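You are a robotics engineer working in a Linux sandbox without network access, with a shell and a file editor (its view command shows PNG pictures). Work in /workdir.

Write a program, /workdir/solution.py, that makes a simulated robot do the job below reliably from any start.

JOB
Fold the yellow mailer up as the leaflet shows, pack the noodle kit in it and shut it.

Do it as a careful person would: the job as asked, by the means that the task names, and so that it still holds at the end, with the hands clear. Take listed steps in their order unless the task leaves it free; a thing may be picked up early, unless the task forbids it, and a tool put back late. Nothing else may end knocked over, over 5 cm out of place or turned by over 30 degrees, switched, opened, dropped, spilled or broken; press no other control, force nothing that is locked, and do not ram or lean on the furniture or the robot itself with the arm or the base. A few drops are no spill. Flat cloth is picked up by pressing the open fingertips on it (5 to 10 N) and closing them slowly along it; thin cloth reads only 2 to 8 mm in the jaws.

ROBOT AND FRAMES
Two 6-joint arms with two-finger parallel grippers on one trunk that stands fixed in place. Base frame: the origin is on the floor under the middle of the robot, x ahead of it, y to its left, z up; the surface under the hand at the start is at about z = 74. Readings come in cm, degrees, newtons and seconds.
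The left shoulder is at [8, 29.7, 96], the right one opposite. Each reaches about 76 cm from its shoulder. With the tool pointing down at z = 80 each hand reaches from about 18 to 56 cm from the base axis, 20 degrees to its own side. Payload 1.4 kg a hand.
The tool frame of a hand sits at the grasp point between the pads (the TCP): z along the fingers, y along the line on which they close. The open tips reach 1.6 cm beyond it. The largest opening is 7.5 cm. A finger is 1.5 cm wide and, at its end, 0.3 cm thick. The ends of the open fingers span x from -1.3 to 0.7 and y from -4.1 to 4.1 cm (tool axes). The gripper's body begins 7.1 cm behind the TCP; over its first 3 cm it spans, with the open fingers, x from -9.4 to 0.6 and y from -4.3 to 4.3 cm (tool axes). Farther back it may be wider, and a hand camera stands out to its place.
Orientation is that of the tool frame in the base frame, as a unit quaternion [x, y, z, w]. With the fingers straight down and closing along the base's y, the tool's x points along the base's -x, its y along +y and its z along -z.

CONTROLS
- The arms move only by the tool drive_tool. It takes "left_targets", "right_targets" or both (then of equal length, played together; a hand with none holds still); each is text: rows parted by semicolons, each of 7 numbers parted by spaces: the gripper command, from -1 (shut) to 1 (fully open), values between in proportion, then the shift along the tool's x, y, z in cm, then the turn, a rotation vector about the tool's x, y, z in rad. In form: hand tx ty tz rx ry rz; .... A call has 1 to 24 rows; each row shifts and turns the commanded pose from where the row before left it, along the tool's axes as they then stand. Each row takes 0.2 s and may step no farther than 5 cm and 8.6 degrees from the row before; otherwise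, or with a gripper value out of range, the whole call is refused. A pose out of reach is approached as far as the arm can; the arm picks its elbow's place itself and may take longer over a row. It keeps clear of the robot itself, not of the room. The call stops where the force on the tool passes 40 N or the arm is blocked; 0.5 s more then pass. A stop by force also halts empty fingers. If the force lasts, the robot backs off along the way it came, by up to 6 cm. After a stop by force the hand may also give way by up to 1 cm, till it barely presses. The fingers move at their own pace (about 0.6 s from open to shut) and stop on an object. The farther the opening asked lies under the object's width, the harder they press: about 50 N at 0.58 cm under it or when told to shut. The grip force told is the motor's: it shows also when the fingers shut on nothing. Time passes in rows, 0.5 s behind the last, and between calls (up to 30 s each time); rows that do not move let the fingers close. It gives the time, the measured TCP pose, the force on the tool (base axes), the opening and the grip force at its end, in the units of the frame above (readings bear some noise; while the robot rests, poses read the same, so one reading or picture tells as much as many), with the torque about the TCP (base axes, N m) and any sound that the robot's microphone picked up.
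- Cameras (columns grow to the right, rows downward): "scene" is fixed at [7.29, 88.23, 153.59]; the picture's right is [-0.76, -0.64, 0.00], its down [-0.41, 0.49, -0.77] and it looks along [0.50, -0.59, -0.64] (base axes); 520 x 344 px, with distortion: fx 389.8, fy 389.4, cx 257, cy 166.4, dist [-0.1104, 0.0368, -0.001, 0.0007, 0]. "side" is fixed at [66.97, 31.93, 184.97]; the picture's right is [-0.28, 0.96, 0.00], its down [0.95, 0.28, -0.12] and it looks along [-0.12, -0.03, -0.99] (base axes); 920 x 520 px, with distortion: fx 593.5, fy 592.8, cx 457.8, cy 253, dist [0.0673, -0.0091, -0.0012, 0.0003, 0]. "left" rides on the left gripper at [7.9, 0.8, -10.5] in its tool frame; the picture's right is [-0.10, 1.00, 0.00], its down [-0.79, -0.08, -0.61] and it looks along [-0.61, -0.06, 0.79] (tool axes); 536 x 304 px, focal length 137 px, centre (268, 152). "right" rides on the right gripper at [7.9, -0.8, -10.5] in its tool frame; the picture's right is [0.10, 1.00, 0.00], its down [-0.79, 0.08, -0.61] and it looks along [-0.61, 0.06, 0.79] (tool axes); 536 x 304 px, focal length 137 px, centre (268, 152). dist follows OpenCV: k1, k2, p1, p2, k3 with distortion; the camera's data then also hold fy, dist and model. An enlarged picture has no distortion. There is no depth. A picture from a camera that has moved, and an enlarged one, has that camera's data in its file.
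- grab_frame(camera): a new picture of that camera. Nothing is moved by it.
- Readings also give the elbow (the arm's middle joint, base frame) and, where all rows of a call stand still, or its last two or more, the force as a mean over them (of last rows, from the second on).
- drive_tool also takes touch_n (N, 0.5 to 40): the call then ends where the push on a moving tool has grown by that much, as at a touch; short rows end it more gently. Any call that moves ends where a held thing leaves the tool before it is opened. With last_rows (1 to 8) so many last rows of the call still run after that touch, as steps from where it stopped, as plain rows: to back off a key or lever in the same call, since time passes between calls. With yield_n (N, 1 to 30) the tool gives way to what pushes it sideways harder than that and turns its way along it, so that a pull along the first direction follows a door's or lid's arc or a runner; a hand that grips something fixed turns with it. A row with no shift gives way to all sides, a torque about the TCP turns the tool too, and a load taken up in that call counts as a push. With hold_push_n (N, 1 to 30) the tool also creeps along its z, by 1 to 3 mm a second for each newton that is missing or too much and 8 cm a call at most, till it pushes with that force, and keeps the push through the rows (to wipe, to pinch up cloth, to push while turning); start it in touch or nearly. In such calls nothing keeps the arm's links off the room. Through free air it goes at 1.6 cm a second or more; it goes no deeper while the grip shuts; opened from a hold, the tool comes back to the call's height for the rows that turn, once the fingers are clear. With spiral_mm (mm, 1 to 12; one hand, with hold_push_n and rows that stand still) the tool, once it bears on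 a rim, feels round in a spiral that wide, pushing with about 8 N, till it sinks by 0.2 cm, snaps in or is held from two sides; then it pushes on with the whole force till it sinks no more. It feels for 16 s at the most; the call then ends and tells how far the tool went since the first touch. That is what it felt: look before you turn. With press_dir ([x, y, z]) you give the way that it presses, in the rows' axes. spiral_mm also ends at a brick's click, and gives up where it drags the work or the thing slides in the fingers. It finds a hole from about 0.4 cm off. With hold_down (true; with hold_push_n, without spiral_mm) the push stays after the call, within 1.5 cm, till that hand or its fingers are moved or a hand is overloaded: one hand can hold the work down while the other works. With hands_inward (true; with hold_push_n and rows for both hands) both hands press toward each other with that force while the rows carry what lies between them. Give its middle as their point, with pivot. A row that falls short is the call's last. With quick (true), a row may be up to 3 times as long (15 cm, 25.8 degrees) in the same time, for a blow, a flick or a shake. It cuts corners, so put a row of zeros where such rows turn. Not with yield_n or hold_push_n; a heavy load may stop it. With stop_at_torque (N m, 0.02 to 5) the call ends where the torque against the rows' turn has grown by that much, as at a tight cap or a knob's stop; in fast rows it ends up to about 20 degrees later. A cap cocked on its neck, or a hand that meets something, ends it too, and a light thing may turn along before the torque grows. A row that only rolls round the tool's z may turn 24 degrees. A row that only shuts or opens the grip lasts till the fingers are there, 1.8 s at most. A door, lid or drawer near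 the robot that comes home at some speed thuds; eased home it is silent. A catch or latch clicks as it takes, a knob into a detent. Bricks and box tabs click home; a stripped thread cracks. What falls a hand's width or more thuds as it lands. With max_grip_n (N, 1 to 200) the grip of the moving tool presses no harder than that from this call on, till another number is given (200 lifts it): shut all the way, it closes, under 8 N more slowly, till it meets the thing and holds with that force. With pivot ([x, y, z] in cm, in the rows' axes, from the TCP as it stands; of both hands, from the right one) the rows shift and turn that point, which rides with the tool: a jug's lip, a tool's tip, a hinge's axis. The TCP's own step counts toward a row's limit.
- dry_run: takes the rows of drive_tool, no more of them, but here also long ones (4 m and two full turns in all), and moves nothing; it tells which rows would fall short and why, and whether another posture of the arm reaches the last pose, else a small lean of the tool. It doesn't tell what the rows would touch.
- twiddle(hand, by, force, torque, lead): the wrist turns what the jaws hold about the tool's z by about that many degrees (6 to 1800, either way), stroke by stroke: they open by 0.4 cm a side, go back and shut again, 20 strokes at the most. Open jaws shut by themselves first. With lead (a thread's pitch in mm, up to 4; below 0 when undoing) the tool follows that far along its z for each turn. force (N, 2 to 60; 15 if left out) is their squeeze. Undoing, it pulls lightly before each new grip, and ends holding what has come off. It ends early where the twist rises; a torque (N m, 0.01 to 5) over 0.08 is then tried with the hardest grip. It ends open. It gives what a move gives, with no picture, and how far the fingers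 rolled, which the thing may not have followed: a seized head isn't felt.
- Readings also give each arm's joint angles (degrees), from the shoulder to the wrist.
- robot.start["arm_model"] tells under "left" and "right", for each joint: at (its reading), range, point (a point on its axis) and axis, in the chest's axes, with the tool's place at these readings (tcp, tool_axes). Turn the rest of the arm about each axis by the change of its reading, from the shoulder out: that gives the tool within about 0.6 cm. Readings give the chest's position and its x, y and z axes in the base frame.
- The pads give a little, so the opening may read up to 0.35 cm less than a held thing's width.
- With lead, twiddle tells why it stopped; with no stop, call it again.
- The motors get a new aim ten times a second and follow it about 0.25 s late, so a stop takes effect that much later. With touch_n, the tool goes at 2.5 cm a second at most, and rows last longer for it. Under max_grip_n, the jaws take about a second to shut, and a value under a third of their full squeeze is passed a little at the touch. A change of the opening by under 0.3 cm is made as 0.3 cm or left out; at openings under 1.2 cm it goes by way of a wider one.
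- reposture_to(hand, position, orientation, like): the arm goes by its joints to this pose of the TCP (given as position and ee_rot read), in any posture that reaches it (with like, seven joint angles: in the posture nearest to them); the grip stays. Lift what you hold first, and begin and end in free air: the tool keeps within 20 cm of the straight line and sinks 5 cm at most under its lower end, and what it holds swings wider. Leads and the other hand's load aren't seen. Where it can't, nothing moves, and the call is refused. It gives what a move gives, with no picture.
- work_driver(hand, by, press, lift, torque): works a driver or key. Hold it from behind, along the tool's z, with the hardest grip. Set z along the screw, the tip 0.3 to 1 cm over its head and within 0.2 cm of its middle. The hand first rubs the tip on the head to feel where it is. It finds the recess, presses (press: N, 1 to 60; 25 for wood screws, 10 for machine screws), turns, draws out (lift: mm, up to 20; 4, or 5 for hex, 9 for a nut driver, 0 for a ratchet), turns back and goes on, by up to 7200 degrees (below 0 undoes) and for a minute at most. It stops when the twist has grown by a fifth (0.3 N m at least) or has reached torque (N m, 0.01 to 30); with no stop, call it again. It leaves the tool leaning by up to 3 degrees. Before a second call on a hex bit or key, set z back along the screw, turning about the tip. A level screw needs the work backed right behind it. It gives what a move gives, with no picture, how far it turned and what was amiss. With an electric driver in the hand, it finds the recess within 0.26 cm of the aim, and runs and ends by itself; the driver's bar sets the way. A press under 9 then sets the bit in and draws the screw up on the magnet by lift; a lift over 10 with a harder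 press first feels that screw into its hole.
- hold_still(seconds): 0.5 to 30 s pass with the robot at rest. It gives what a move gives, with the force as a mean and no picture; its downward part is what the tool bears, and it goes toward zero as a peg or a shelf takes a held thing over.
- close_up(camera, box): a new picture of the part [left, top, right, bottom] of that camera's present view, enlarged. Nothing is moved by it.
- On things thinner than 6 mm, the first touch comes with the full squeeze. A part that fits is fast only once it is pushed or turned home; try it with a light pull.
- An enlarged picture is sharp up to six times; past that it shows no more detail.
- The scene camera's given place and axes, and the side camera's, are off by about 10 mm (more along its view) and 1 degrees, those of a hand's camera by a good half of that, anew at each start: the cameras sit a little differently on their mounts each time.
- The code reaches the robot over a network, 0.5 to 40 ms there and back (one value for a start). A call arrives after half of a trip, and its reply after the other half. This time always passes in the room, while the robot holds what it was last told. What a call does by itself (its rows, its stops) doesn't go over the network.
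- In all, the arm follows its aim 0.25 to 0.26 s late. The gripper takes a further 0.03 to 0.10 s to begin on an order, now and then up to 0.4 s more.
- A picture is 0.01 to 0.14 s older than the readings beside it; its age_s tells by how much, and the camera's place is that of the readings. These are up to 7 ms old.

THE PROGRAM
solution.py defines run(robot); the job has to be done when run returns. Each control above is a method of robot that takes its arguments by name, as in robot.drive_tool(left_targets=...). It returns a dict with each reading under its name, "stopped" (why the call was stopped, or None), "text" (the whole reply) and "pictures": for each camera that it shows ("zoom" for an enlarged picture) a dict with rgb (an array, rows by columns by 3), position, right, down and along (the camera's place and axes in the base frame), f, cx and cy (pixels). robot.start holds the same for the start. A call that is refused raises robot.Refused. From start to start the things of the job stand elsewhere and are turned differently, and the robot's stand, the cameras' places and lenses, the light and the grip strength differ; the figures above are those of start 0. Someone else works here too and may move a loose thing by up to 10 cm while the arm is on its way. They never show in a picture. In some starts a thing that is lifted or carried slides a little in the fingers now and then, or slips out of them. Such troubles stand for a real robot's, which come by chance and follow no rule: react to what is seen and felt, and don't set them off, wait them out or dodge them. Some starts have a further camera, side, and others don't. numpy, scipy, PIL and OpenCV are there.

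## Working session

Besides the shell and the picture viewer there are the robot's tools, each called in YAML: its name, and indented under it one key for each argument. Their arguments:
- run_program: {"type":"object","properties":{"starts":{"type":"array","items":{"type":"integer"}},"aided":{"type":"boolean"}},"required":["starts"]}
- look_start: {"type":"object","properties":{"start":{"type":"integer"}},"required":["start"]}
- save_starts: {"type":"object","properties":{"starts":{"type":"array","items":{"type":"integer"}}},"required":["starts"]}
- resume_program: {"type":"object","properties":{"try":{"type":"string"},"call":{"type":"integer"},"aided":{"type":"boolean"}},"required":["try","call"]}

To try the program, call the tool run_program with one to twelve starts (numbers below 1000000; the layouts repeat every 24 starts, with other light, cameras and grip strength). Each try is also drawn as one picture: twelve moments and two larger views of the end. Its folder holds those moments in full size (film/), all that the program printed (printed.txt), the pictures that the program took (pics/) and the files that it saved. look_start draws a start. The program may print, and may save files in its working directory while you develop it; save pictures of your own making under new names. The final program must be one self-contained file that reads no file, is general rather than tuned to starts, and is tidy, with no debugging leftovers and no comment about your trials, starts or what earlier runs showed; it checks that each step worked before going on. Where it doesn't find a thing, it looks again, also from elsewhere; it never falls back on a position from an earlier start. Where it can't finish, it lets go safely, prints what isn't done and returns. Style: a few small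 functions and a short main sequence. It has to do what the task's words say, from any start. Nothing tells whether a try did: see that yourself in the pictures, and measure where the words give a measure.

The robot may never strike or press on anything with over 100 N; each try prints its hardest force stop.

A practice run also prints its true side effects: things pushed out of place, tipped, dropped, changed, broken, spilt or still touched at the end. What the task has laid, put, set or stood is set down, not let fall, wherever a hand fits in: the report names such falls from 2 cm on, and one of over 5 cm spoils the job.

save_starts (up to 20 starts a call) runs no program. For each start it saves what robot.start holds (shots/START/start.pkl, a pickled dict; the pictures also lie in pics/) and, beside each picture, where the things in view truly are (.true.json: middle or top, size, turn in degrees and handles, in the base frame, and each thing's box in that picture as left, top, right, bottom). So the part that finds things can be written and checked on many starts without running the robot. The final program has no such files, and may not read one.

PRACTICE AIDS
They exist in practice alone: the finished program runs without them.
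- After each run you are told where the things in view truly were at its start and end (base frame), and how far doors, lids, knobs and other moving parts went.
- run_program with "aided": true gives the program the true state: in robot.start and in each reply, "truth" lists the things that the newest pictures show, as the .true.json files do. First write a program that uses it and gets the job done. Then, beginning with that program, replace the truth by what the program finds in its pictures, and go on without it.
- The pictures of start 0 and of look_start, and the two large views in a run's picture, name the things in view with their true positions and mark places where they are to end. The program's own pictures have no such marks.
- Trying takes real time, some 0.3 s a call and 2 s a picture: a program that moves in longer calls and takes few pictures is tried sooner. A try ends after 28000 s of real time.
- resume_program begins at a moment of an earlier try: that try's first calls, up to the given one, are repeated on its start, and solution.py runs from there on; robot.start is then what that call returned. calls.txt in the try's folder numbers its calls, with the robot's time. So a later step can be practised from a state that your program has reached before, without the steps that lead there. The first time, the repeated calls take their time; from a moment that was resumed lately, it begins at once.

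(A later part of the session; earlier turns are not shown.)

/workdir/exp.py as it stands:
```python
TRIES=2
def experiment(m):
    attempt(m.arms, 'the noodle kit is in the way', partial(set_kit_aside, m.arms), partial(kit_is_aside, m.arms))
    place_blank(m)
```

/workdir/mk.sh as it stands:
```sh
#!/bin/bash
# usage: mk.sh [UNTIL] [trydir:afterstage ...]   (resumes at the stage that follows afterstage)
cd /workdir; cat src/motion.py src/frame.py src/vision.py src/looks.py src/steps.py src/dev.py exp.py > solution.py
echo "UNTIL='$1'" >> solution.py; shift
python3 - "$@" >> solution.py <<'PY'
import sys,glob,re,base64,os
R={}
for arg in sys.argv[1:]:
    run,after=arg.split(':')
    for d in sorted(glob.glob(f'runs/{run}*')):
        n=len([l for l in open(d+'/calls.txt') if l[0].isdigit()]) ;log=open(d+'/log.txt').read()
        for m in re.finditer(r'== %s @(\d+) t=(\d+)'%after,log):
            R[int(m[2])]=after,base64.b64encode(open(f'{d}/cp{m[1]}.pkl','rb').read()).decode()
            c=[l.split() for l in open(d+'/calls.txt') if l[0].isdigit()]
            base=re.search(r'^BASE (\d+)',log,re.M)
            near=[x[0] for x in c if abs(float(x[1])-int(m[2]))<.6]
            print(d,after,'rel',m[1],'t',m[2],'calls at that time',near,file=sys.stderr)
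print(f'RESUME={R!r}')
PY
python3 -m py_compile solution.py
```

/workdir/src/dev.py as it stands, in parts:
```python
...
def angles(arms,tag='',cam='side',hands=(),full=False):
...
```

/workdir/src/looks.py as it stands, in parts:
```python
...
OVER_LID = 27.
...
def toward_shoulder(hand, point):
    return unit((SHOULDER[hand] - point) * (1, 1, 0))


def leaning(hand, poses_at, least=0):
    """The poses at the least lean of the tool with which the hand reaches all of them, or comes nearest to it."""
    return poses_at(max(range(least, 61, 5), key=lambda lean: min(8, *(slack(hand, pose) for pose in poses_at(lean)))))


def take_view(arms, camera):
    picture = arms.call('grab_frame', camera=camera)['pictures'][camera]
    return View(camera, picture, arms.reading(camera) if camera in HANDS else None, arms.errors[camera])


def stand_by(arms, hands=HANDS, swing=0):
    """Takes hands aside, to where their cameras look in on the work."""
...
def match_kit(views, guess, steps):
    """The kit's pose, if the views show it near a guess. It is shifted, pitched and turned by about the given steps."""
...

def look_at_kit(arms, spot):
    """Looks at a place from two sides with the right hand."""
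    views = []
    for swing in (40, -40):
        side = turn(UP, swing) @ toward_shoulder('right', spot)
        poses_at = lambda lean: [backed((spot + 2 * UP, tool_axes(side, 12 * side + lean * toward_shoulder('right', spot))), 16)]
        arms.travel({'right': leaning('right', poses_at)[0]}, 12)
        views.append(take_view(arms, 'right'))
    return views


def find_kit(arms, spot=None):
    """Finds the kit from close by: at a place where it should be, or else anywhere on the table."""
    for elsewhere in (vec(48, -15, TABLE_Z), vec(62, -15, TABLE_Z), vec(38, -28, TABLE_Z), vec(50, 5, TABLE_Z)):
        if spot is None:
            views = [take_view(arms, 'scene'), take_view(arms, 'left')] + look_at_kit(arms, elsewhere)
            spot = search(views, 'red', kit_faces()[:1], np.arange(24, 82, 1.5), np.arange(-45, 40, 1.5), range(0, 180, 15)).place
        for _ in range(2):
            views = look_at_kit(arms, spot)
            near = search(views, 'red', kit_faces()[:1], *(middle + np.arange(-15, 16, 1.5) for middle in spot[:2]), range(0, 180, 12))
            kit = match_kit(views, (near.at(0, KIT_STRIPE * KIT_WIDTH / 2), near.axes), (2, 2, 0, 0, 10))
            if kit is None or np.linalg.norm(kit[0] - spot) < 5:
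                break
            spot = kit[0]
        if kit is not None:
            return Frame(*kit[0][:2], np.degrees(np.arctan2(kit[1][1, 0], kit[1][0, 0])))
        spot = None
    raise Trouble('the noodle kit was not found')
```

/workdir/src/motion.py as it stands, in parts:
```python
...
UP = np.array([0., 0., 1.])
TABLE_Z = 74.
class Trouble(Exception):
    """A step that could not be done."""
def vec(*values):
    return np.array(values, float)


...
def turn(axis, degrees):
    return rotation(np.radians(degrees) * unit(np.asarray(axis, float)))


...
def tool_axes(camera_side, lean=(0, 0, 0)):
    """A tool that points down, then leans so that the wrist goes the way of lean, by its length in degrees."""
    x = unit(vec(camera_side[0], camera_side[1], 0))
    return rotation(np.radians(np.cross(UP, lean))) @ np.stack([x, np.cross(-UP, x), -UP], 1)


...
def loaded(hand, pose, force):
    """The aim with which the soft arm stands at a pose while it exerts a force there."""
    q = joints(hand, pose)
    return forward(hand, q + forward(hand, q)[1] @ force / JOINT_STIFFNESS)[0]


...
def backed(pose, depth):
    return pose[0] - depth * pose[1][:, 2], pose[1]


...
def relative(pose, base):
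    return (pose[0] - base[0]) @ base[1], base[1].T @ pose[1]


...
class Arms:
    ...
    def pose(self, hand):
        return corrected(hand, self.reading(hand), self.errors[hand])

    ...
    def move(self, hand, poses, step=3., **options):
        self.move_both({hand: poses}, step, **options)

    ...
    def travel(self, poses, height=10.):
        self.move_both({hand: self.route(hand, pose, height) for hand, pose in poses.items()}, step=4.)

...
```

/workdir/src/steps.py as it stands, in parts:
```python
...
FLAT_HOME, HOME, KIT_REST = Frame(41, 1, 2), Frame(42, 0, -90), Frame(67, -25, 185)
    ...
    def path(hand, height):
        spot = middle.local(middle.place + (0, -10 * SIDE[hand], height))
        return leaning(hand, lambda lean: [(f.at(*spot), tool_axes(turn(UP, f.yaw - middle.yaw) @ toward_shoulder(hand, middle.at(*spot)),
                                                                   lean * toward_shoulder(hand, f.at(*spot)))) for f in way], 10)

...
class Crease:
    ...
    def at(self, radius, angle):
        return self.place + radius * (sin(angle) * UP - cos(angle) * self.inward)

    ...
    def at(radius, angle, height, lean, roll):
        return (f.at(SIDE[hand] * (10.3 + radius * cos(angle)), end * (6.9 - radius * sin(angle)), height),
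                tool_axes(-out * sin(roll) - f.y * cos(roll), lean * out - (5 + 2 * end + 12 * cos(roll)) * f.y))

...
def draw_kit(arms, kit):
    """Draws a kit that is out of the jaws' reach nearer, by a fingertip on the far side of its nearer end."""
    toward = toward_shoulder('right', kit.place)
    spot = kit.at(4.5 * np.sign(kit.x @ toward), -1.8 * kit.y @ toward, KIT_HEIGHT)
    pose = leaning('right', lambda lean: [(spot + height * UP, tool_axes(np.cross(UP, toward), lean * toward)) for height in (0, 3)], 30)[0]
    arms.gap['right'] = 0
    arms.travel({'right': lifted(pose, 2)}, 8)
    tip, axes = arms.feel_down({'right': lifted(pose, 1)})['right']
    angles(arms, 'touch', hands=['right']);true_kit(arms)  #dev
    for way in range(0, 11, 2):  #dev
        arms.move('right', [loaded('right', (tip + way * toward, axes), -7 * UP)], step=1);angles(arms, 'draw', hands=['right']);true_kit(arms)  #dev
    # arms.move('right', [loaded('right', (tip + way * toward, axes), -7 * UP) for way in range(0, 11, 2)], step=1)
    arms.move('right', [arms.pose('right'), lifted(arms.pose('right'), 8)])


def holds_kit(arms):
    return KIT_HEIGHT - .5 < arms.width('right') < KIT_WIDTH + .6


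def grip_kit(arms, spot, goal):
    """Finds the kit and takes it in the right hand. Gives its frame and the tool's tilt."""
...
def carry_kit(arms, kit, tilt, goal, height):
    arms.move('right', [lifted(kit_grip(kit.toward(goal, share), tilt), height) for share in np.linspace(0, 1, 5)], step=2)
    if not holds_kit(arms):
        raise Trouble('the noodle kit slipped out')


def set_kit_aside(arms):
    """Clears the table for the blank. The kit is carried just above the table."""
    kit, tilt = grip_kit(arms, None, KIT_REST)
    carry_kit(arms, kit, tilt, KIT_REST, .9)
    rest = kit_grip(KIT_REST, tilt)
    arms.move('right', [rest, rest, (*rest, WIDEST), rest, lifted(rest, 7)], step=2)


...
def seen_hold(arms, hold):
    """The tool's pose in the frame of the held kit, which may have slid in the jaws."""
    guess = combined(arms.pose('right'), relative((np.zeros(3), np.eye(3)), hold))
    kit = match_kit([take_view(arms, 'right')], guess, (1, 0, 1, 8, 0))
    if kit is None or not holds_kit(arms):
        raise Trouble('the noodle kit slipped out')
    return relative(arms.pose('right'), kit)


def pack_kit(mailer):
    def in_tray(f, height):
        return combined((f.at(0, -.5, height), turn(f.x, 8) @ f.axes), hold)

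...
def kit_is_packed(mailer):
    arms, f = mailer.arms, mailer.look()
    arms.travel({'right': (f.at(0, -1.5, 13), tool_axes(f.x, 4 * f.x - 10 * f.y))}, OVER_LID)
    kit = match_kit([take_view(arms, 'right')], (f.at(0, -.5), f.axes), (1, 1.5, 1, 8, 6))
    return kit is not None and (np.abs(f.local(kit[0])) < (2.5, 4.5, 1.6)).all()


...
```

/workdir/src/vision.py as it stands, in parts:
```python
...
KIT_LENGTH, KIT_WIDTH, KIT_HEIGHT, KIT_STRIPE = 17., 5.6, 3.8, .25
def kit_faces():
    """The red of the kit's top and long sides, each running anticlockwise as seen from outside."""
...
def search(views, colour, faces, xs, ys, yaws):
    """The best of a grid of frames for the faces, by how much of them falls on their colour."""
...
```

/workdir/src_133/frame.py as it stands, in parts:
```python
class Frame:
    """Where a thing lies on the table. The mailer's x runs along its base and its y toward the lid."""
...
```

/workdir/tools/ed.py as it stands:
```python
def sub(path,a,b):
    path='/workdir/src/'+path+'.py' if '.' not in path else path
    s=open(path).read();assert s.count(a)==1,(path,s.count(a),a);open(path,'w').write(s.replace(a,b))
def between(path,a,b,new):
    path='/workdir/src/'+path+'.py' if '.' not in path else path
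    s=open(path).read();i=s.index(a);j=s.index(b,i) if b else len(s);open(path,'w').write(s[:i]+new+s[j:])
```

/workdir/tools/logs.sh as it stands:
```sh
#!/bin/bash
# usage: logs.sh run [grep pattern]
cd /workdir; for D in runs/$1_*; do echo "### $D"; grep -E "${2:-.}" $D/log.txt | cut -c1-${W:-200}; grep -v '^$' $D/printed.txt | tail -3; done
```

```bash
cd /workdir && python3 - <<'E'
import sys;sys.path.insert(0,'tools')
from ed import *
between('steps',"    angles(arms, 'touch', hands=['right']);true_kit","    arms.move('right', [arms.pose('right'), lifted","""    arms.move('right', [loaded('right', (tip + way * toward, axes), -7 * UP) for way in np.arange(0, 10.1, .5)])
    angles(arms, 'drawn', hands=['right'])  #dev
""")
sub('steps','for height in (0, 3)], 30)[0]','for height in (0, 3)], 40)[0]')
sub('looks','min(8, *(slack','min(16, *(slack')
between('looks','def look_at_kit',None,'''def look_at_kit(arms, spot):
    """Looks at a place from two sides with the right hand."""
    views = []
    for swing, height in (40, OVER_LID), (-40, 12):
        side = turn(UP, swing) @ toward_shoulder('right', spot)
        poses_at = lambda lean: [backed((spot + 2 * UP, tool_axes(side, 12 * side + lean * toward_shoulder('right', spot))), 16)]
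        arms.travel({'right': leaning('right', poses_at)[0]}, height)
        views.append(take_view(arms, 'right'))
    return views


def spot_kit(views, middle, span):
    """The kit's frame, if the views show it lying within a span of a place."""
    near = search(views, 'red', kit_faces()[:1], *(at + np.arange(-span, span, 1.5) for at in middle[:2]), range(0, 180, 12))
    kit = match_kit(views, (near.at(0, KIT_STRIPE * KIT_WIDTH / 2), near.axes), (2, 2, 0, 0, 10))
    return kit and Frame(*kit[0][:2], np.degrees(np.arctan2(kit[1][1, 0], kit[1][0, 0])))


def find_kit(arms, spot):
    """Finds the kit from close by: near the place where it should be, or else anywhere on the table."""
    for place in (spot, vec(45, -25, TABLE_Z), vec(65, -22, TABLE_Z), vec(38, -5, TABLE_Z)):
        views = look_at_kit(arms, place)
        kit = spot_kit(views, place, 15) or spot_kit(views + [take_view(arms, 'scene'), take_view(arms, 'left')], (52, -10), 33)
        for _ in range(3):
            if kit is None:
                break
            if np.linalg.norm(kit.place - place) < 6:
                return kit
            place = kit.place
            kit = spot_kit(look_at_kit(arms, place), place, 15)
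    raise Trouble('the noodle kit was not found')
''')
sub('steps','grip_kit(arms, None, KIT_REST)','grip_kit(arms, vec(50, -15, TABLE_Z), KIT_REST)')
sub('steps','''    if kit is None or not holds_kit(arms):
        raise Trouble('the noodle kit slipped out')
    return relative(arms.pose('right'), kit)''','''    if not holds_kit(arms):
        raise Trouble('the noodle kit slipped out')
    return relative(arms.pose('right'), kit or guess)''')
sub('steps','f.at(0, -.5, height), turn','f.at(-.4, -.3, height), turn')
sub('steps','''(1, 1.5, 1, 8, 6))
''','''(1, 1.5, 1, 8, 6))
    stand_by(arms)
''')
E
echo "TRIES=4" > exp.py; ./mk.sh none
```

```text
(no output)
```

run_program:
  starts: [1,3,6,8,9,10,11,12]
  aided: true

```text
start 1: the program ran to its end; ended at 1045 s after 562 calls; force stops 0; side effects: none; picture: runs/140_start1/film.png
truly, at the start (base frame, cm): yellow mailer middle [51.2, 14.7, 74.1], turned 30.0 degrees; noodle kit middle [54.0, -11.8, 75.9], turned -44.0 degrees; yellow mailer inside top [51.0, 15.1, 74.2], turned 30.0 degrees; yellow mailer left lid wing middle [31.0, 25.6, 74.1], turned to 0.0 degrees (shut 90.0, open 0.0); yellow mailer left back ear middle [35.0, 16.4, 74.1], turned to 0.0 degrees (shut 90.0, open 0.0); yellow mailer lid middle [41.6, 31.4, 74.1], turned to 0.0 degrees (shut 90.0, open 0.0); yellow mailer back wall middle [46.4, 23.1, 74.1], turned to -0.0 degrees (shut 90.0, open 0.0); yellow mailer tuck flap middle [37.0, 39.5, 74.1], turned to 0.0 degrees (shut 90.0, open 0.0); yellow mailer left outer wall middle [39.4, 7.9, 74.1], turned to -0.0 degrees (shut 90.0, open 0.0); yellow mailer left wall top middle [36.5, 6.2, 74.1], turned to 0.0 degrees (shut 90.0, open 0.0); yellow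 mailer left inner wall middle [33.7, 4.6, 74.1], turned to -0.0 degrees (shut 90.0, open 0.0); yellow mailer right lid wing middle [52.0, 37.7, 74.1], turned to 0.0 degrees (shut 90.0, open 0.0); yellow mailer right back ear middle [58.0, 29.7, 74.1], turned to 0.0 degrees (shut 90.0, open 0.0); yellow mailer left front ear middle [44.5, -0.2, 74.1], turned to -0.0 degrees (shut 90.0, open 0.0); yellow mailer front wall middle [56.1, 6.4, 74.1], turned to 0.0 degrees (shut 90.0, open 0.0); yellow mailer right outer wall middle [63.1, 21.6, 74.1], turned to 0.0 degrees (shut 90.0, open 0.0)
truly, at the end (base frame, cm): yellow mailer middle [42.3, 0.3, 74.1], turned -92.0 degrees; noodle kit middle [42.2, -0.5, 76.1], turned 88.0 degrees; yellow mailer left wall top middle [42.7, 10.6, 80.3], turned to 87.6 degrees (shut 90.0, open 0.0); yellow mailer right wall top middle [41.9, -10.1, 80.3], turned to 95.0 degrees (shut 90.0, open 0.0); yellow mailer left outer wall middle [42.7, 10.9, 77.2], turned to 89.6 degrees (shut 90.0, open 0.0); yellow mailer left lid wing middle [42.6, 10.1, 77.7], turned to 89.1 degrees (shut 90.0, open 0.0); yellow mailer left inner wall middle [42.7, 10.4, 77.3], turned to 91.7 degrees (shut 90.0, open 0.0); yellow mailer right outer wall middle [41.9, -10.3, 77.2], turned to 89.6 degrees (shut 90.0, open 0.0); yellow mailer right lid wing middle [41.9, -9.5, 77.7], turned to 89.1 degrees (shut 90.0, open 0.0); yellow mailer right inner wall middle [41.9, -9.8, 77.2], turned to 84.3 degrees (shut 90.0, open 0.0); yellow mailer lid middle [42.4, 0.3, 80.1], turned to 91.5 degrees (shut 90.0, open 0.0); yellow mailer back wall middle [48.9, 0.0, 77.2], turned to 90.3 degrees (shut 90.0, open 0.0); yellow mailer tuck flap middle [35.9,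 0.5, 77.1], turned to 88.0 degrees (shut 90.0, open 0.0); yellow mailer front wall middle [35.7, 0.5, 77.2], turned to 89.4 degrees (shut 90.0, open 0.0)
truly, parts that move: yellow mailer left lid wing turns from 90 (shut) to 0 (open) degrees: 0 at the start, -17.3 to 153.2 on the way, 89.1 at the end; yellow mailer left back ear turns from 90 (shut) to 0 (open) degrees: 0 at the start, -27.2 to 157.6 on the way, 89.6 at the end; yellow mailer lid turns from 90 (shut) to 0 (open) degrees: 0 at the start, -6.8 to 91.5 on the way, 91.5 at the end; yellow mailer back wall turns from 90 (shut) to 0 (open) degrees: -0 at the start, -0 to 148.9 on the way, 90.3 at the end; yellow mailer tuck flap turns from 90 (shut) to 0 (open) degrees: 0 at the start, -4.3 to 116.3 on the way, 88 at the end; yellow mailer left outer wall turns from 90 (shut) to 0 (open) degrees: -0 at the start, -0.7 to 90.9 on the way, 89.6 at the end; yellow mailer left wall top turns from 90 (shut) to 0 (open) degrees: 0 at the start, -1.1 to 103.5 on the way, 87.6 at the end; yellow mailer left inner wall turns from 90 (shut) to 0 (open) degrees: -0 at the start, -1.2 to 107.7 on the way, 91.7 at the end
The noodle kit is packed and the mailer is shut.

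start 3: the program ran to its end; ended at 1147 s after 615 calls; force stops 0; side effects: none; picture: runs/140_start3/film.png
truly, at the start (base frame, cm): yellow mailer middle [38.8, 31.9, 74.1], turned -113.0 degrees; noodle kit middle [38.3, 3.0, 75.9], turned -150.0 degrees; yellow mailer inside top [39.2, 31.8, 74.2], turned -113.0 degrees; yellow mailer front wall middle [29.9, 35.6, 74.1], turned to 0.0 degrees (shut 90.0, open 0.0); yellow mailer right front ear middle [24.8, 23.3, 74.1], turned to -0.0 degrees (shut 90.0, open 0.0); yellow mailer right outer wall middle [33.5, 19.3, 74.1], turned to 0.0 degrees (shut 90.0, open 0.0); yellow mailer right wall top middle [32.2, 16.2, 74.1], turned to 0.0 degrees (shut 90.0, open 0.0); yellow mailer left front ear middle [35.1, 47.9, 74.1], turned to -0.0 degrees (shut 90.0, open 0.0); yellow mailer right inner wall middle [30.9, 13.2, 74.1], turned to 0.0 degrees (shut 90.0, open 0.0); yellow mailer back wall middle [47.7, 28.2, 74.1], turned to -0.0 degrees (shut 90.0, open 0.0); yellow mailer left outer wall middle [44.1, 44.5, 74.1], turned to 0.0 degrees (shut 90.0, open 0.0); yellow mailer right back ear middle [42.4, 15.9, 74.1], turned to 0.0 degrees (shut 90.0, open 0.0); yellow mailer left wall top middle [45.4, 47.6, 74.1], turned to 0.0 degrees (shut 90.0, open 0.0); yellow mailer left back ear middle [52.7, 40.5, 74.1], turned to 0.0 degrees (shut 90.0, open 0.0); yellow mailer left inner wall middle [46.6, 50.6, 74.1], turned to 0.0 degrees (shut 90.0, open 0.0); yellow mailer lid middle [56.6, 24.5, 74.1], turned to 0.0 degrees (shut 90.0, open 0.0)
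truly, at the end (base frame, cm): yellow mailer middle [43.0, 0.0, 74.1], turned -90.0 degrees; noodle kit middle [42.4, 0.6, 76.1], turned -89.0 degrees; yellow mailer left wall top middle [43.1, 10.3, 80.3], turned to 87.4 degrees (shut 90.0, open 0.0); yellow mailer right wall top middle [42.9, -10.4, 80.3], turned to 87.6 degrees (shut 90.0, open 0.0); yellow mailer left outer wall middle [43.1, 10.6, 77.2], turned to 89.6 degrees (shut 90.0, open 0.0); yellow mailer left lid wing middle [43.0, 9.7, 77.7], turned to 89.1 degrees (shut 90.0, open 0.0); yellow mailer right outer wall middle [42.9, -10.6, 77.2], turned to 89.6 degrees (shut 90.0, open 0.0); yellow mailer right lid wing middle [42.8, -9.8, 77.7], turned to 89.1 degrees (shut 90.0, open 0.0); yellow mailer lid middle [43.1, 0.0, 80.1], turned to 91.5 degrees (shut 90.0, open 0.0); yellow mailer back wall middle [49.6, -0.1, 77.2], turned to 90.3 degrees (shut 90.0, open 0.0); yellow mailer tuck flap middle [36.6, 0.0, 77.1], turned to 88.1 degrees (shut 90.0, open 0.0); yellow mailer front wall middle [36.4, 0.0, 77.2], turned to 89.4 degrees (shut 90.0, open 0.0)
truly, parts that move: yellow mailer front wall turns from 90 (shut) to 0 (open) degrees: 0 at the start, 0 to 144 on the way, 89.4 at the end; yellow mailer right front ear turns from 90 (shut) to 0 (open) degrees: -0 at the start, -12.2 to 152.6 on the way, 89.6 at the end; yellow mailer right outer wall turns from 90 (shut) to 0 (open) degrees: 0 at the start, 0 to 90.4 on the way, 89.6 at the end; yellow mailer right wall top turns from 90 (shut) to 0 (open) degrees: 0 at the start, -0.1 to 103.4 on the way, 87.6 at the end; yellow mailer left front ear turns from 90 (shut) to 0 (open) degrees: -0 at the start, -12.2 to 151.9 on the way,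 89.6 at the end; yellow mailer right inner wall turns from 90 (shut) to 0 (open) degrees: 0 at the start, -0.1 to 113.3 on the way, 91.7 at the end; yellow mailer back wall turns from 90 (shut) to 0 (open) degrees: -0 at the start, -0 to 149.1 on the way, 90.3 at the end; yellow mailer left outer wall turns from 90 (shut) to 0 (open) degrees: 0 at the start, 0 to 90.4 on the way, 89.6 at the end
The noodle kit is packed and the mailer is shut.

start 6: the program ran to its end; ended at 1099 s after 642 calls; force stops 0; side effects: none; picture: runs/140_start6/film.png
truly, at the start (base frame, cm): yellow mailer middle [43.7, 12.8, 74.1], turned -121.0 degrees; noodle kit middle [40.1, -17.8, 75.9], turned 86.0 degrees; yellow mailer inside top [44.1, 12.6, 74.2], turned -121.0 degrees; yellow mailer front wall middle [35.5, 17.9, 74.1], turned to 0.0 degrees (shut 90.0, open 0.0); yellow mailer right front ear middle [28.7, 6.4, 74.1], turned to -0.0 degrees (shut 90.0, open 0.0); yellow mailer right outer wall middle [36.6, 1.1, 74.1], turned to 0.0 degrees (shut 90.0, open 0.0); yellow mailer right wall top middle [34.9, -1.7, 74.1], turned to 0.0 degrees (shut 90.0, open 0.0); yellow mailer right inner wall middle [33.2, -4.5, 74.1], turned to 0.0 degrees (shut 90.0, open 0.0); yellow mailer left front ear middle [42.5, 29.2, 74.1], turned to -0.0 degrees (shut 90.0, open 0.0); yellow mailer back wall middle [52.0, 7.8, 74.1], turned to -0.0 degrees (shut 90.0, open 0.0); yellow mailer right back ear middle [45.0, -3.5, 74.1], turned to 0.0 degrees (shut 90.0, open 0.0); yellow mailer left outer wall middle [50.8, 24.6, 74.1], turned to 0.0 degrees (shut 90.0, open 0.0); yellow mailer left wall top middle [52.6, 27.4, 74.1], turned to 0.0 degrees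 (shut 90.0, open 0.0); yellow mailer left inner wall middle [54.3, 30.2, 74.1], turned to 0.0 degrees (shut 90.0, open 0.0); yellow mailer left back ear middle [58.8, 19.3, 74.1], turned to 0.0 degrees (shut 90.0, open 0.0); yellow mailer lid middle [60.2, 2.9, 74.1], turned to 0.0 degrees (shut 90.0, open 0.0)
truly, at the end (base frame, cm): yellow mailer middle [42.3, 0.1, 74.1], turned -89.0 degrees; noodle kit middle [66.7, -24.5, 75.9], turned 7.0 degrees; yellow mailer inside top [42.7, 0.1, 74.2], turned -89.0 degrees; yellow mailer left lid wing middle [48.8, 12.3, 87.0], turned to -3.3 degrees (shut 90.0, open 0.0); yellow mailer right lid wing middle [49.5, -11.9, 87.0], turned to -6.5 degrees (shut 90.0, open 0.0); yellow mailer left wall top middle [42.0, 10.4, 80.3], turned to 87.6 degrees (shut 90.0, open 0.0); yellow mailer right wall top middle [42.5, -10.3, 80.3], turned to 86.7 degrees (shut 90.0, open 0.0); yellow mailer left outer wall middle [42.0, 10.7, 77.2], turned to 89.6 degrees (shut 90.0, open 0.0); yellow mailer left inner wall middle [42.0, 10.2, 77.3], turned to 91.7 degrees (shut 90.0, open 0.0); yellow mailer right outer wall middle [42.5, -10.5, 77.2], turned to 89.6 degrees (shut 90.0, open 0.0); yellow mailer right inner wall middle [42.5, -10.0, 77.3], turned to 92.6 degrees (shut 90.0, open 0.0); yellow mailer tuck flap middle [49.1, 0.2, 96.1], turned to 0.2 degrees (shut 90.0, open 0.0); yellow mailer lid middle [49.0, 0.2, 86.8], turned to -1.4 degrees (shut 90.0, open 0.0); yellow mailer back wall middle [48.8, 0.2, 77.2], turned to 90.3 degrees (shut 90.0, open 0.0); yellow mailer front wall middle [35.7, -0.1, 77.2], turned to 89.8 degrees (shut 90.0, open 0.0); leaflet middle [76.2, 51.9, 87.3], turned -90.0 degrees
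truly, parts that move: yellow mailer front wall turns from 90 (shut) to 0 (open) degrees: 0 at the start, 0 to 144.1 on the way, 89.8 at the end; yellow mailer right front ear turns from 90 (shut) to 0 (open) degrees: -0 at the start, -12.5 to 152.3 on the way, 89.6 at the end; yellow mailer right outer wall turns from 90 (shut) to 0 (open) degrees: 0 at the start, 0 to 90.5 on the way, 89.6 at the end; yellow mailer right wall top turns from 90 (shut) to 0 (open) degrees: 0 at the start, 0 to 103.1 on the way, 86.7 at the end; yellow mailer right inner wall turns from 90 (shut) to 0 (open) degrees: 0 at the start, 0 to 118.2 on the way, 92.6 at the end; yellow mailer left front ear turns from 90 (shut) to 0 (open) degrees: -0 at the start, -12.5 to 152.1 on the way, 89.6 at the end; yellow mailer back wall turns from 90 (shut) to 0 (open) degrees: -0 at the start, -0 to 149.7 on the way, 90.3 at the end; yellow mailer right back ear turns from 90 (shut) to 0 (open) degrees: 0 at the start, -27.7 to 156.9 on the way, 89.6 at the end
The job is not finished; the right side is not locked.

start 8: the program ran to its end; ended at 1107 s after 603 calls; force stops 0; side effects: none; picture: runs/140_start8/film.png
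truly, at the start (base frame, cm): yellow mailer middle [46.5, 18.0, 74.1], turned -129.0 degrees; noodle kit middle [46.7, -17.4, 75.9], turned 162.0 degrees; yellow mailer inside top [46.8, 17.7, 74.2], turned -129.0 degrees; yellow mailer front wall middle [39.0, 24.1, 74.1], turned to 0.0 degrees (shut 90.0, open 0.0); yellow mailer right front ear middle [30.6, 13.8, 74.1], turned to -0.0 degrees (shut 90.0, open 0.0); yellow mailer left front ear middle [47.5, 34.3, 74.1], turned to -0.0 degrees (shut 90.0, open 0.0); yellow mailer right outer wall middle [37.8, 7.4, 74.1], turned to 0.0 degrees (shut 90.0, open 0.0); yellow mailer right wall top middle [35.7, 4.8, 74.1], turned to 0.0 degrees (shut 90.0, open 0.0); yellow mailer left outer wall middle [55.2, 28.5, 74.1], turned to 0.0 degrees (shut 90.0, open 0.0); yellow mailer right inner wall middle [33.6, 2.3, 74.1], turned to 0.0 degrees (shut 90.0, open 0.0); yellow mailer left wall top middle [57.3, 31.1, 74.1], turned to 0.0 degrees (shut 90.0, open 0.0); yellow mailer back wall middle [54.0, 11.8, 74.1], turned to -0.0 degrees (shut 90.0, open 0.0); yellow mailer right back ear middle [45.4, 1.6, 74.1], turned to 0.0 degrees (shut 90.0, open 0.0); yellow mailer left inner wall middle [59.4, 33.7, 74.1], turned to 0.0 degrees (shut 90.0, open 0.0); yellow mailer left back ear middle [62.3, 22.2, 74.1], turned to 0.0 degrees (shut 90.0, open 0.0); yellow mailer lid middle [61.4, 5.7, 74.1], turned to 0.0 degrees (shut 90.0, open 0.0)
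truly, at the end (base frame, cm): yellow mailer middle [42.8, 0.6, 74.1], turned -91.0 degrees; noodle kit middle [42.8, 0.7, 76.1], turned -91.0 degrees; yellow mailer left wall top middle [43.0, 10.9, 80.3], turned to 87.7 degrees (shut 90.0, open 0.0); yellow mailer right wall top middle [42.5, -9.8, 80.3], turned to 88.1 degrees (shut 90.0, open 0.0); yellow mailer left outer wall middle [43.0, 11.2, 77.2], turned to 89.6 degrees (shut 90.0, open 0.0); yellow mailer left lid wing middle [42.9, 10.3, 77.7], turned to 91.5 degrees (shut 90.0, open 0.0); yellow mailer left inner wall middle [43.0, 10.7, 77.3], turned to 91.7 degrees (shut 90.0, open 0.0); yellow mailer right outer wall middle [42.5, -10.0, 77.2], turned to 89.6 degrees (shut 90.0, open 0.0); yellow mailer right lid wing middle [42.4, -9.2, 77.7], turned to 89.7 degrees (shut 90.0, open 0.0); yellow mailer lid middle [42.8, 0.6, 80.1], turned to 91.5 degrees (shut 90.0, open 0.0); yellow mailer back wall middle [49.3, 0.4, 77.2], turned to 90.3 degrees (shut 90.0, open 0.0); yellow mailer tuck flap middle [36.4, 0.7, 77.1], turned to 88.1 degrees (shut 90.0, open 0.0); yellow mailer front wall middle [36.1, 0.7, 77.2], turned to 89.4 degrees (shut 90.0, open 0.0)
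truly, parts that move: yellow mailer front wall turns from 90 (shut) to 0 (open) degrees: 0 at the start, 0 to 145.7 on the way, 89.4 at the end; yellow mailer right front ear turns from 90 (shut) to 0 (open) degrees: -0 at the start, -17.8 to 151.5 on the way, 89.6 at the end; yellow mailer left front ear turns from 90 (shut) to 0 (open) degrees: -0 at the start, -17.8 to 154.2 on the way, 89.6 at the end; yellow mailer right outer wall turns from 90 (shut) to 0 (open) degrees: 0 at the start, 0 to 90.5 on the way, 89.6 at the end; yellow mailer right wall top turns from 90 (shut) to 0 (open) degrees: 0 at the start, -0.7 to 103.6 on the way, 88.1 at the end; yellow mailer left outer wall turns from 90 (shut) to 0 (open) degrees: 0 at the start, 0 to 90.4 on the way, 89.6 at the end; yellow mailer right inner wall turns from 90 (shut) to 0 (open) degrees: 0 at the start, -0.8 to 111 on the way, 91.2 at the end; yellow mailer left wall top turns from 90 (shut) to 0 (open) degrees: 0 at the start, -0.1 to 103.6 on the way, 87.7 at the end
The noodle kit is packed and the mailer is shut.

start 9: the program ran to its end; ended at 1345 s after 764 calls; force stops 0; side effects: none; picture: runs/140_start9/film.png
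truly, at the start (base frame, cm): yellow mailer middle [35.9, 21.6, 74.1], turned -93.0 degrees; noodle kit middle [43.6, -23.1, 75.9], turned 57.0 degrees; yellow mailer inside top [36.3, 21.6, 74.2], turned -93.0 degrees; yellow mailer right inner wall middle [35.0, 1.3, 74.1], turned to 0.0 degrees (shut 90.0, open 0.0); yellow mailer left outer wall middle [36.5, 35.3, 74.1], turned to 0.0 degrees (shut 90.0, open 0.0); yellow mailer right wall top middle [35.2, 4.6, 74.1], turned to 0.0 degrees (shut 90.0, open 0.0); yellow mailer left wall top middle [36.7, 38.6, 74.1], turned to 0.0 degrees (shut 90.0, open 0.0); yellow mailer left front ear middle [27.0, 35.3, 74.1], turned to -0.0 degrees (shut 90.0, open 0.0); yellow mailer front wall middle [26.3, 22.0, 74.1], turned to 0.0 degrees (shut 90.0, open 0.0); yellow mailer left back ear middle [46.0, 34.5, 74.1], turned to 0.0 degrees (shut 90.0, open 0.0); yellow mailer back wall middle [45.6, 21.2, 74.1], turned to -0.0 degrees (shut 90.0, open 0.0); yellow mailer right outer wall middle [35.3, 7.9, 74.1], turned to 0.0 degrees (shut 90.0, open 0.0); yellow mailer left inner wall middle [36.8, 41.9, 74.1], turned to 0.0 degrees (shut 90.0, open 0.0); yellow mailer right front ear middle [25.8, 8.7, 74.1], turned to -0.0 degrees (shut 90.0, open 0.0); yellow mailer right back ear middle [44.9, 7.9, 74.1], turned to 0.0 degrees (shut 90.0, open 0.0); yellow mailer left lid wing middle [56.0, 32.8, 74.1], turned to 0.0 degrees (shut 90.0, open 0.0)
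truly, at the end (base frame, cm): yellow mailer middle [50.0, 0.7, 74.1], turned -87.0 degrees; noodle kit middle [49.1, -0.1, 76.1], turned 91.0 degrees; yellow mailer inside top [50.4, 0.7, 74.2], turned -87.0 degrees; yellow mailer left lid wing middle [49.0, 10.4, 81.8], turned to 88.8 degrees (shut 90.0, open 0.0); yellow mailer left wall top middle [49.5, 11.0, 80.3], turned to 87.5 degrees (shut 90.0, open 0.0); yellow mailer right lid wing middle [50.0, -9.1, 81.8], turned to 89.5 degrees (shut 90.0, open 0.0); yellow mailer right wall top middle [50.5, -9.7, 80.3], turned to 88.4 degrees (shut 90.0, open 0.0); yellow mailer left outer wall middle [49.4, 11.3, 77.2], turned to 89.6 degrees (shut 90.0, open 0.0); yellow mailer left inner wall middle [49.5, 10.7, 77.3], turned to 91.9 degrees (shut 90.0, open 0.0); yellow mailer right outer wall middle [50.5, -9.9, 77.2], turned to 89.6 degrees (shut 90.0, open 0.0); yellow mailer right inner wall middle [50.5, -9.4, 77.3], turned to 90.9 degrees (shut 90.0, open 0.0); yellow mailer tuck flap middle [42.9, 0.3, 85.9], turned to 56.7 degrees (shut 90.0, open 0.0); yellow mailer lid middle [50.9, 0.7, 83.7], turned to 57.0 degrees (shut 90.0, open 0.0); yellow mailer front wall middle [43.4, 0.3, 77.2], turned to 91.0 degrees (shut 90.0, open 0.0); leaflet middle [71.2, 52.9, 87.3], turned -79.0 degrees
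truly, parts that move: yellow mailer right inner wall turns from 90 (shut) to 0 (open) degrees: 0 at the start, -0.1 to 103.9 on the way, 90.9 at the end; yellow mailer left outer wall turns from 90 (shut) to 0 (open) degrees: 0 at the start, 0 to 90.6 on the way, 89.6 at the end; yellow mailer right wall top turns from 90 (shut) to 0 (open) degrees: 0 at the start, 0 to 103.2 on the way, 88.4 at the end; yellow mailer left wall top turns from 90 (shut) to 0 (open) degrees: 0 at the start, -0.1 to 102.3 on the way, 87.5 at the end; yellow mailer left front ear turns from 90 (shut) to 0 (open) degrees: -0 at the start, -4.3 to 168 on the way, 89.8 at the end; yellow mailer front wall turns from 90 (shut) to 0 (open) degrees: 0 at the start, 0 to 139.8 on the way, 91 at the end; yellow mailer left back ear turns from 90 (shut) to 0 (open) degrees: 0 at the start, -23.6 to 153.8 on the way, 89.6 at the end; yellow mailer back wall turns from 90 (shut) to 0 (open) degrees: -0 at the start, -0 to 147.7 on the way, 91.2 at the end
The job is not finished; not folded: lid, tuck.

start 10: the program ran to its end; ended at 1394 s after 796 calls; force stops 0; side effects: none; picture: runs/140_start10/film.png
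truly, at the start (base frame, cm): yellow mailer middle [37.1, 2.7, 74.1], turned -106.0 degrees; noodle kit middle [67.0, -23.2, 75.9], turned 130.0 degrees; yellow mailer inside top [37.5, 2.6, 74.2], turned -106.0 degrees; yellow mailer right inner wall middle [31.6, -16.9, 74.1], turned to 0.0 degrees (shut 90.0, open 0.0); yellow mailer right wall top middle [32.5, -13.7, 74.1], turned to 0.0 degrees (shut 90.0, open 0.0); yellow mailer right back ear middle [42.7, -12.7, 74.1], turned to 0.0 degrees (shut 90.0, open 0.0); yellow mailer right outer wall middle [33.4, -10.5, 74.1], turned to 0.0 degrees (shut 90.0, open 0.0); yellow mailer left front ear middle [31.5, 18.1, 74.1], turned to -0.0 degrees (shut 90.0, open 0.0); yellow mailer front wall middle [27.8, 5.3, 74.1], turned to 0.0 degrees (shut 90.0, open 0.0); yellow mailer left outer wall middle [40.8, 15.9, 74.1], turned to 0.0 degrees (shut 90.0, open 0.0); yellow mailer left wall top middle [41.7, 19.1, 74.1], turned to 0.0 degrees (shut 90.0, open 0.0); yellow mailer right lid wing middle [52.6, -14.3, 74.1], turned to 0.0 degrees (shut 90.0, open 0.0); yellow mailer left inner wall middle [42.6, 22.3, 74.1], turned to 0.0 degrees (shut 90.0, open 0.0); yellow mailer right front ear middle [24.3, -7.5, 74.1], turned to -0.0 degrees (shut 90.0, open 0.0); yellow mailer left back ear middle [49.9, 12.9, 74.1], turned to 0.0 degrees (shut 90.0, open 0.0); yellow mailer back wall middle [46.4, 0.1, 74.1], turned to -0.0 degrees (shut 90.0, open 0.0)
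truly, at the end (base frame, cm): yellow mailer middle [45.4, 1.4, 74.1], turned -85.0 degrees; noodle kit middle [44.5, 1.0, 76.1], turned -84.0 degrees; yellow mailer left lid wing middle [44.0, 11.1, 81.8], turned to 89.9 degrees (shut 90.0, open 0.0); yellow mailer left wall top middle [44.4, 11.8, 80.3], turned to 87.4 degrees (shut 90.0, open 0.0); yellow mailer right lid wing middle [45.7, -8.3, 81.8], turned to 89.7 degrees (shut 90.0, open 0.0); yellow mailer left outer wall middle [44.4, 12.0, 77.2], turned to 89.6 degrees (shut 90.0, open 0.0); yellow mailer right wall top middle [46.3, -8.9, 80.3], turned to 87.6 degrees (shut 90.0, open 0.0); yellow mailer left inner wall middle [44.5, 11.5, 77.3], turned to 91.9 degrees (shut 90.0, open 0.0); yellow mailer right outer wall middle [46.3, -9.1, 77.2], turned to 89.6 degrees (shut 90.0, open 0.0); yellow mailer right inner wall middle [46.2, -8.6, 77.3], turned to 91.7 degrees (shut 90.0, open 0.0); yellow mailer lid middle [46.3, 1.5, 83.7], turned to 57.3 degrees (shut 90.0, open 0.0); yellow mailer tuck flap middle [38.1, 0.8, 86.2], turned to 50.1 degrees (shut 90.0, open 0.0); yellow mailer front wall middle [38.8, 0.9, 77.2], turned to 91.1 degrees (shut 90.0, open 0.0); leaflet middle [78.0, 49.6, 87.3], turned -91.0 degrees
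truly, parts that move: yellow mailer right inner wall turns from 90 (shut) to 0 (open) degrees: 0 at the start, 0 to 111.7 on the way, 91.7 at the end; yellow mailer right wall top turns from 90 (shut) to 0 (open) degrees: 0 at the start, 0 to 103.5 on the way, 87.6 at the end; yellow mailer right back ear turns from 90 (shut) to 0 (open) degrees: 0 at the start, -19.2 to 151.2 on the way, 89.6 at the end; yellow mailer right outer wall turns from 90 (shut) to 0 (open) degrees: 0 at the start, 0 to 90.4 on the way, 89.6 at the end; yellow mailer left front ear turns from 90 (shut) to 0 (open) degrees: -0 at the start, -9.9 to 151.5 on the way, 89.6 at the end; yellow mailer front wall turns from 90 (shut) to 0 (open) degrees: 0 at the start, 0 to 142.8 on the way, 91.1 at the end; yellow mailer left outer wall turns from 90 (shut) to 0 (open) degrees: 0 at the start, 0 to 90.5 on the way, 89.6 at the end; yellow mailer left wall top turns from 90 (shut) to 0 (open) degrees: 0 at the start, -1 to 103.5 on the way, 87.4 at the end
The job is not finished; not folded: lid, tuck.

start 11: the program ran to its end; ended at 1333 s after 765 calls; force stops 0; side effects: none; picture: runs/140_start11/film.png
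truly, at the start (base frame, cm): yellow mailer middle [44.4, 31.5, 74.1], turned -133.0 degrees; noodle kit middle [50.0, -8.9, 75.9], turned 174.0 degrees; yellow mailer inside top [44.7, 31.2, 74.2], turned -133.0 degrees; yellow mailer right front ear middle [28.4, 28.2, 74.1], turned to -0.0 degrees (shut 90.0, open 0.0); yellow mailer right outer wall middle [35.1, 21.4, 74.1], turned to 0.0 degrees (shut 90.0, open 0.0); yellow mailer right wall top middle [32.8, 19.0, 74.1], turned to 0.0 degrees (shut 90.0, open 0.0); yellow mailer front wall middle [37.3, 38.1, 74.1], turned to 0.0 degrees (shut 90.0, open 0.0); yellow mailer right inner wall middle [30.6, 16.6, 74.1], turned to 0.0 degrees (shut 90.0, open 0.0); yellow mailer right back ear middle [42.3, 15.2, 74.1], turned to 0.0 degrees (shut 90.0, open 0.0); yellow mailer back wall middle [51.5, 24.8, 74.1], turned to -0.0 degrees (shut 90.0, open 0.0); yellow mailer left front ear middle [46.5, 47.7, 74.1], turned to -0.0 degrees (shut 90.0, open 0.0); yellow mailer left outer wall middle [53.8, 41.5, 74.1], turned to 0.0 degrees (shut 90.0, open 0.0); yellow mailer right lid wing middle [50.4, 9.3, 74.1], turned to 0.0 degrees (shut 90.0, open 0.0); yellow mailer left wall top middle [56.0, 43.9, 74.1], turned to 0.0 degrees (shut 90.0, open 0.0); yellow mailer lid middle [58.5, 18.3, 74.1], turned to 0.0 degrees (shut 90.0, open 0.0); yellow mailer left back ear middle [60.5, 34.7, 74.1], turned to 0.0 degrees (shut 90.0, open 0.0)
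truly, at the end (base frame, cm): yellow mailer middle [45.4, 0.3, 74.1], turned -87.0 degrees; noodle kit middle [45.3, -0.8, 76.1], turned -88.0 degrees; yellow mailer inside top [45.8, 0.3, 74.2], turned -87.0 degrees; yellow mailer left lid wing middle [44.4, 10.1, 81.8], turned to 88.2 degrees (shut 90.0, open 0.0); yellow mailer left wall top middle [44.8, 10.7, 80.3], turned to 87.8 degrees (shut 90.0, open 0.0); yellow mailer right lid wing middle [45.5, -9.5, 81.8], turned to 90.0 degrees (shut 90.0, open 0.0); yellow mailer right wall top middle [46.0, -10.1, 80.3], turned to 86.8 degrees (shut 90.0, open 0.0); yellow mailer left outer wall middle [44.8, 10.9, 77.2], turned to 89.6 degrees (shut 90.0, open 0.0); yellow mailer left inner wall middle [44.8, 10.4, 77.3], turned to 91.6 degrees (shut 90.0, open 0.0); yellow mailer right outer wall middle [46.0, -10.3, 77.2], turned to 89.6 degrees (shut 90.0, open 0.0); yellow mailer right inner wall middle [46.0, -9.8, 77.3], turned to 92.5 degrees (shut 90.0, open 0.0); yellow mailer lid middle [46.4, 0.4, 83.7], turned to 57.2 degrees (shut 90.0, open 0.0); yellow mailer tuck flap middle [38.3, -0.1, 85.9], turned to 56.1 degrees (shut 90.0, open 0.0); yellow mailer back wall middle [51.9, 0.7, 77.2], turned to 91.2 degrees (shut 90.0, open 0.0); yellow mailer front wall middle [38.9, -0.1, 77.2], turned to 91.1 degrees (shut 90.0, open 0.0)
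truly, parts that move: yellow mailer right front ear turns from 90 (shut) to 0 (open) degrees: -0 at the start, -0 to 152.7 on the way, 89.6 at the end; yellow mailer right outer wall turns from 90 (shut) to 0 (open) degrees: 0 at the start, 0 to 90.4 on the way, 89.6 at the end; yellow mailer right wall top turns from 90 (shut) to 0 (open) degrees: 0 at the start, -0.5 to 103.3 on the way, 86.8 at the end; yellow mailer front wall turns from 90 (shut) to 0 (open) degrees: 0 at the start, 0 to 133.1 on the way, 91.1 at the end; yellow mailer right inner wall turns from 90 (shut) to 0 (open) degrees: 0 at the start, -0.2 to 115 on the way, 92.5 at the end; yellow mailer right back ear turns from 90 (shut) to 0 (open) degrees: 0 at the start, -27.2 to 152.4 on the way, 89.6 at the end; yellow mailer back wall turns from 90 (shut) to 0 (open) degrees: -0 at the start, -0 to 148.9 on the way, 91.2 at the end; yellow mailer left front ear turns from 90 (shut) to 0 (open) degrees: -0 at the start, -0 to 151.3 on the way, 89.6 at the end
The job is not finished; not folded: lid, tuck.

start 12: the program ran to its end; ended at 1148 s after 612 calls; force stops 0; side effects: none; picture: runs/140_start12/film.png
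truly, at the start (base frame, cm): yellow mailer middle [47.0, 31.4, 74.1], turned 19.0 degrees; noodle kit middle [46.6, -10.5, 75.9], turned 66.0 degrees; yellow mailer inside top [46.9, 31.8, 74.2], turned 19.0 degrees; yellow mailer left outer wall middle [34.1, 27.1, 74.1], turned to 0.0 degrees (shut 90.0, open 0.0); yellow mailer left wall top middle [30.9, 26.0, 74.1], turned to 0.0 degrees (shut 90.0, open 0.0); yellow mailer left back ear middle [31.4, 36.2, 74.1], turned to 0.0 degrees (shut 90.0, open 0.0); yellow mailer left inner wall middle [27.8, 24.9, 74.1], turned to 0.0 degrees (shut 90.0, open 0.0); yellow mailer left front ear middle [37.5, 18.1, 74.1], turned to -0.0 degrees (shut 90.0, open 0.0); yellow mailer left lid wing middle [29.3, 46.1, 74.1], turned to 0.0 degrees (shut 90.0, open 0.0); yellow mailer back wall middle [43.9, 40.6, 74.1], turned to -0.0 degrees (shut 90.0, open 0.0); yellow mailer front wall middle [50.1, 22.3, 74.1], turned to 0.0 degrees (shut 90.0, open 0.0); yellow mailer lid middle [40.9, 49.7, 74.1], turned to 0.0 degrees (shut 90.0, open 0.0); yellow mailer tuck flap middle [37.9, 58.5, 74.1], turned to -0.0 degrees (shut 90.0, open 0.0); yellow mailer right back ear middle [56.6, 44.7, 74.1], turned to 0.0 degrees (shut 90.0, open 0.0); yellow mailer right outer wall middle [60.0, 35.8, 74.1], turned to 0.0 degrees (shut 90.0, open 0.0); yellow mailer right lid wing middle [52.3, 53.8, 74.1], turned to 0.0 degrees (shut 90.0, open 0.0)
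truly, at the end (base frame, cm): yellow mailer middle [42.9, -0.1, 74.1], turned -91.0 degrees; noodle kit middle [42.5, -0.4, 76.1], turned 90.0 degrees; yellow mailer left wall top middle [43.0, 10.3, 80.3], turned to 87.8 degrees (shut 90.0, open 0.0); yellow mailer right wall top middle [42.8, -10.4, 80.3], turned to 88.2 degrees (shut 90.0, open 0.0); yellow mailer left outer wall middle [43.0, 10.5, 77.2], turned to 89.6 degrees (shut 90.0, open 0.0); yellow mailer left lid wing middle [42.9, 9.7, 77.7], turned to 89.1 degrees (shut 90.0, open 0.0); yellow mailer left inner wall middle [43.0, 10.0, 77.3], turned to 91.5 degrees (shut 90.0, open 0.0); yellow mailer right outer wall middle [42.8, -10.7, 77.2], turned to 89.6 degrees (shut 90.0, open 0.0); yellow mailer right lid wing middle [42.6, -9.8, 77.7], turned to 90.2 degrees (shut 90.0, open 0.0); yellow mailer right inner wall middle [42.8, -10.1, 77.3], turned to 91.1 degrees (shut 90.0, open 0.0); yellow mailer lid middle [42.9, -0.1, 80.1], turned to 90.7 degrees (shut 90.0, open 0.0); yellow mailer tuck flap middle [36.5, 0.0, 77.1], turned to 88.9 degrees (shut 90.0, open 0.0); yellow mailer front wall middle [36.3, 0.0, 77.2], turned to 89.2 degrees (shut 90.0, open 0.0)
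truly, parts that move: yellow mailer left outer wall turns from 90 (shut) to 0 (open) degrees: 0 at the start, 0 to 90.4 on the way, 89.6 at the end; yellow mailer left wall top turns from 90 (shut) to 0 (open) degrees: 0 at the start, -0.1 to 103.9 on the way, 87.8 at the end; yellow mailer left back ear turns from 90 (shut) to 0 (open) degrees: 0 at the start, -24.2 to 149.9 on the way, 89.6 at the end; yellow mailer left inner wall turns from 90 (shut) to 0 (open) degrees: 0 at the start, -0.1 to 106.1 on the way, 91.5 at the end; yellow mailer left front ear turns from 90 (shut) to 0 (open) degrees: -0 at the start, -3.7 to 152.9 on the way, 89.6 at the end; yellow mailer left lid wing turns from 90 (shut) to 0 (open) degrees: 0 at the start, -17.7 to 147.1 on the way, 89.1 at the end; yellow mailer back wall turns from 90 (shut) to 0 (open) degrees: -0 at the start, -0 to 147.9 on the way, 91.2 at the end; yellow mailer front wall turns from 90 (shut) to 0 (open) degrees: 0 at the start, -0.1 to 139.4 on the way, 89.2 at the end
The noodle kit is packed and the mailer is shut.
```

```bash
cd /workdir; W=170 tools/logs.sh 140 'trouble|TROUBLE|!|Error' | grep -v "heard: click, click"
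```

```text
### runs/140_start1
  !slack #511 right 0/4 1 [ 29.  52.  34.  79. -24. -55.] [49. -2. 95.]
The noodle kit is packed and the mailer is shut.
### runs/140_start10
  !slack #41 right 4/8 -2 [25. 61. 36. 90. -8.  3.] [ 44. -10.  87.]
  trouble in not folded: back, front the edge of the blank could not be lifted
TROUBLE not folded: lid, tuck
The job is not finished; not folded: lid, tuck.
### runs/140_start11
  !slack #603 right 0/4 -6 [ 29.  56.  27.  83. -24. -56.] [49. -1. 95.]
TROUBLE not folded: lid, tuck
The job is not finished; not folded: lid, tuck.
### runs/140_start12
The noodle kit is packed and the mailer is shut.
### runs/140_start3
  !slack #564 right 0/4 -7 [ 30.  56.  26.  83. -24. -56.] [49. -1. 95.]
The noodle kit is packed and the mailer is shut.
### runs/140_start6
  !slack #43 right 4/8 -2 [25. 61. 36. 90. -8.  3.] [ 44. -10.  87.]
  !slack #598 right 2/6 0 [   9.   57.   46.   88.  -45. -105.] [ 50. -13.  88.]
TROUBLE the right side is not locked
The job is not finished; the right side is not locked.
### runs/140_start8
  !slack #43 right 4/8 -2 [25. 61. 36. 90. -8.  3.] [ 44. -10.  87.]
  !slack #552 right 0/4 -5 [ 30.  55.  28.  82. -24. -57.] [49. -1. 95.]
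The noodle kit is packed and the mailer is shut.
### runs/140_start9
  !#274  the right forearm leant on something, up to 6 N
  !slack #602 right 0/4 -19 [ 29.  62.  14.  89. -24. -57.] [49. -1. 95.]
TROUBLE not folded: lid, tuck
The job is not finished; not folded: lid, tuck.
```

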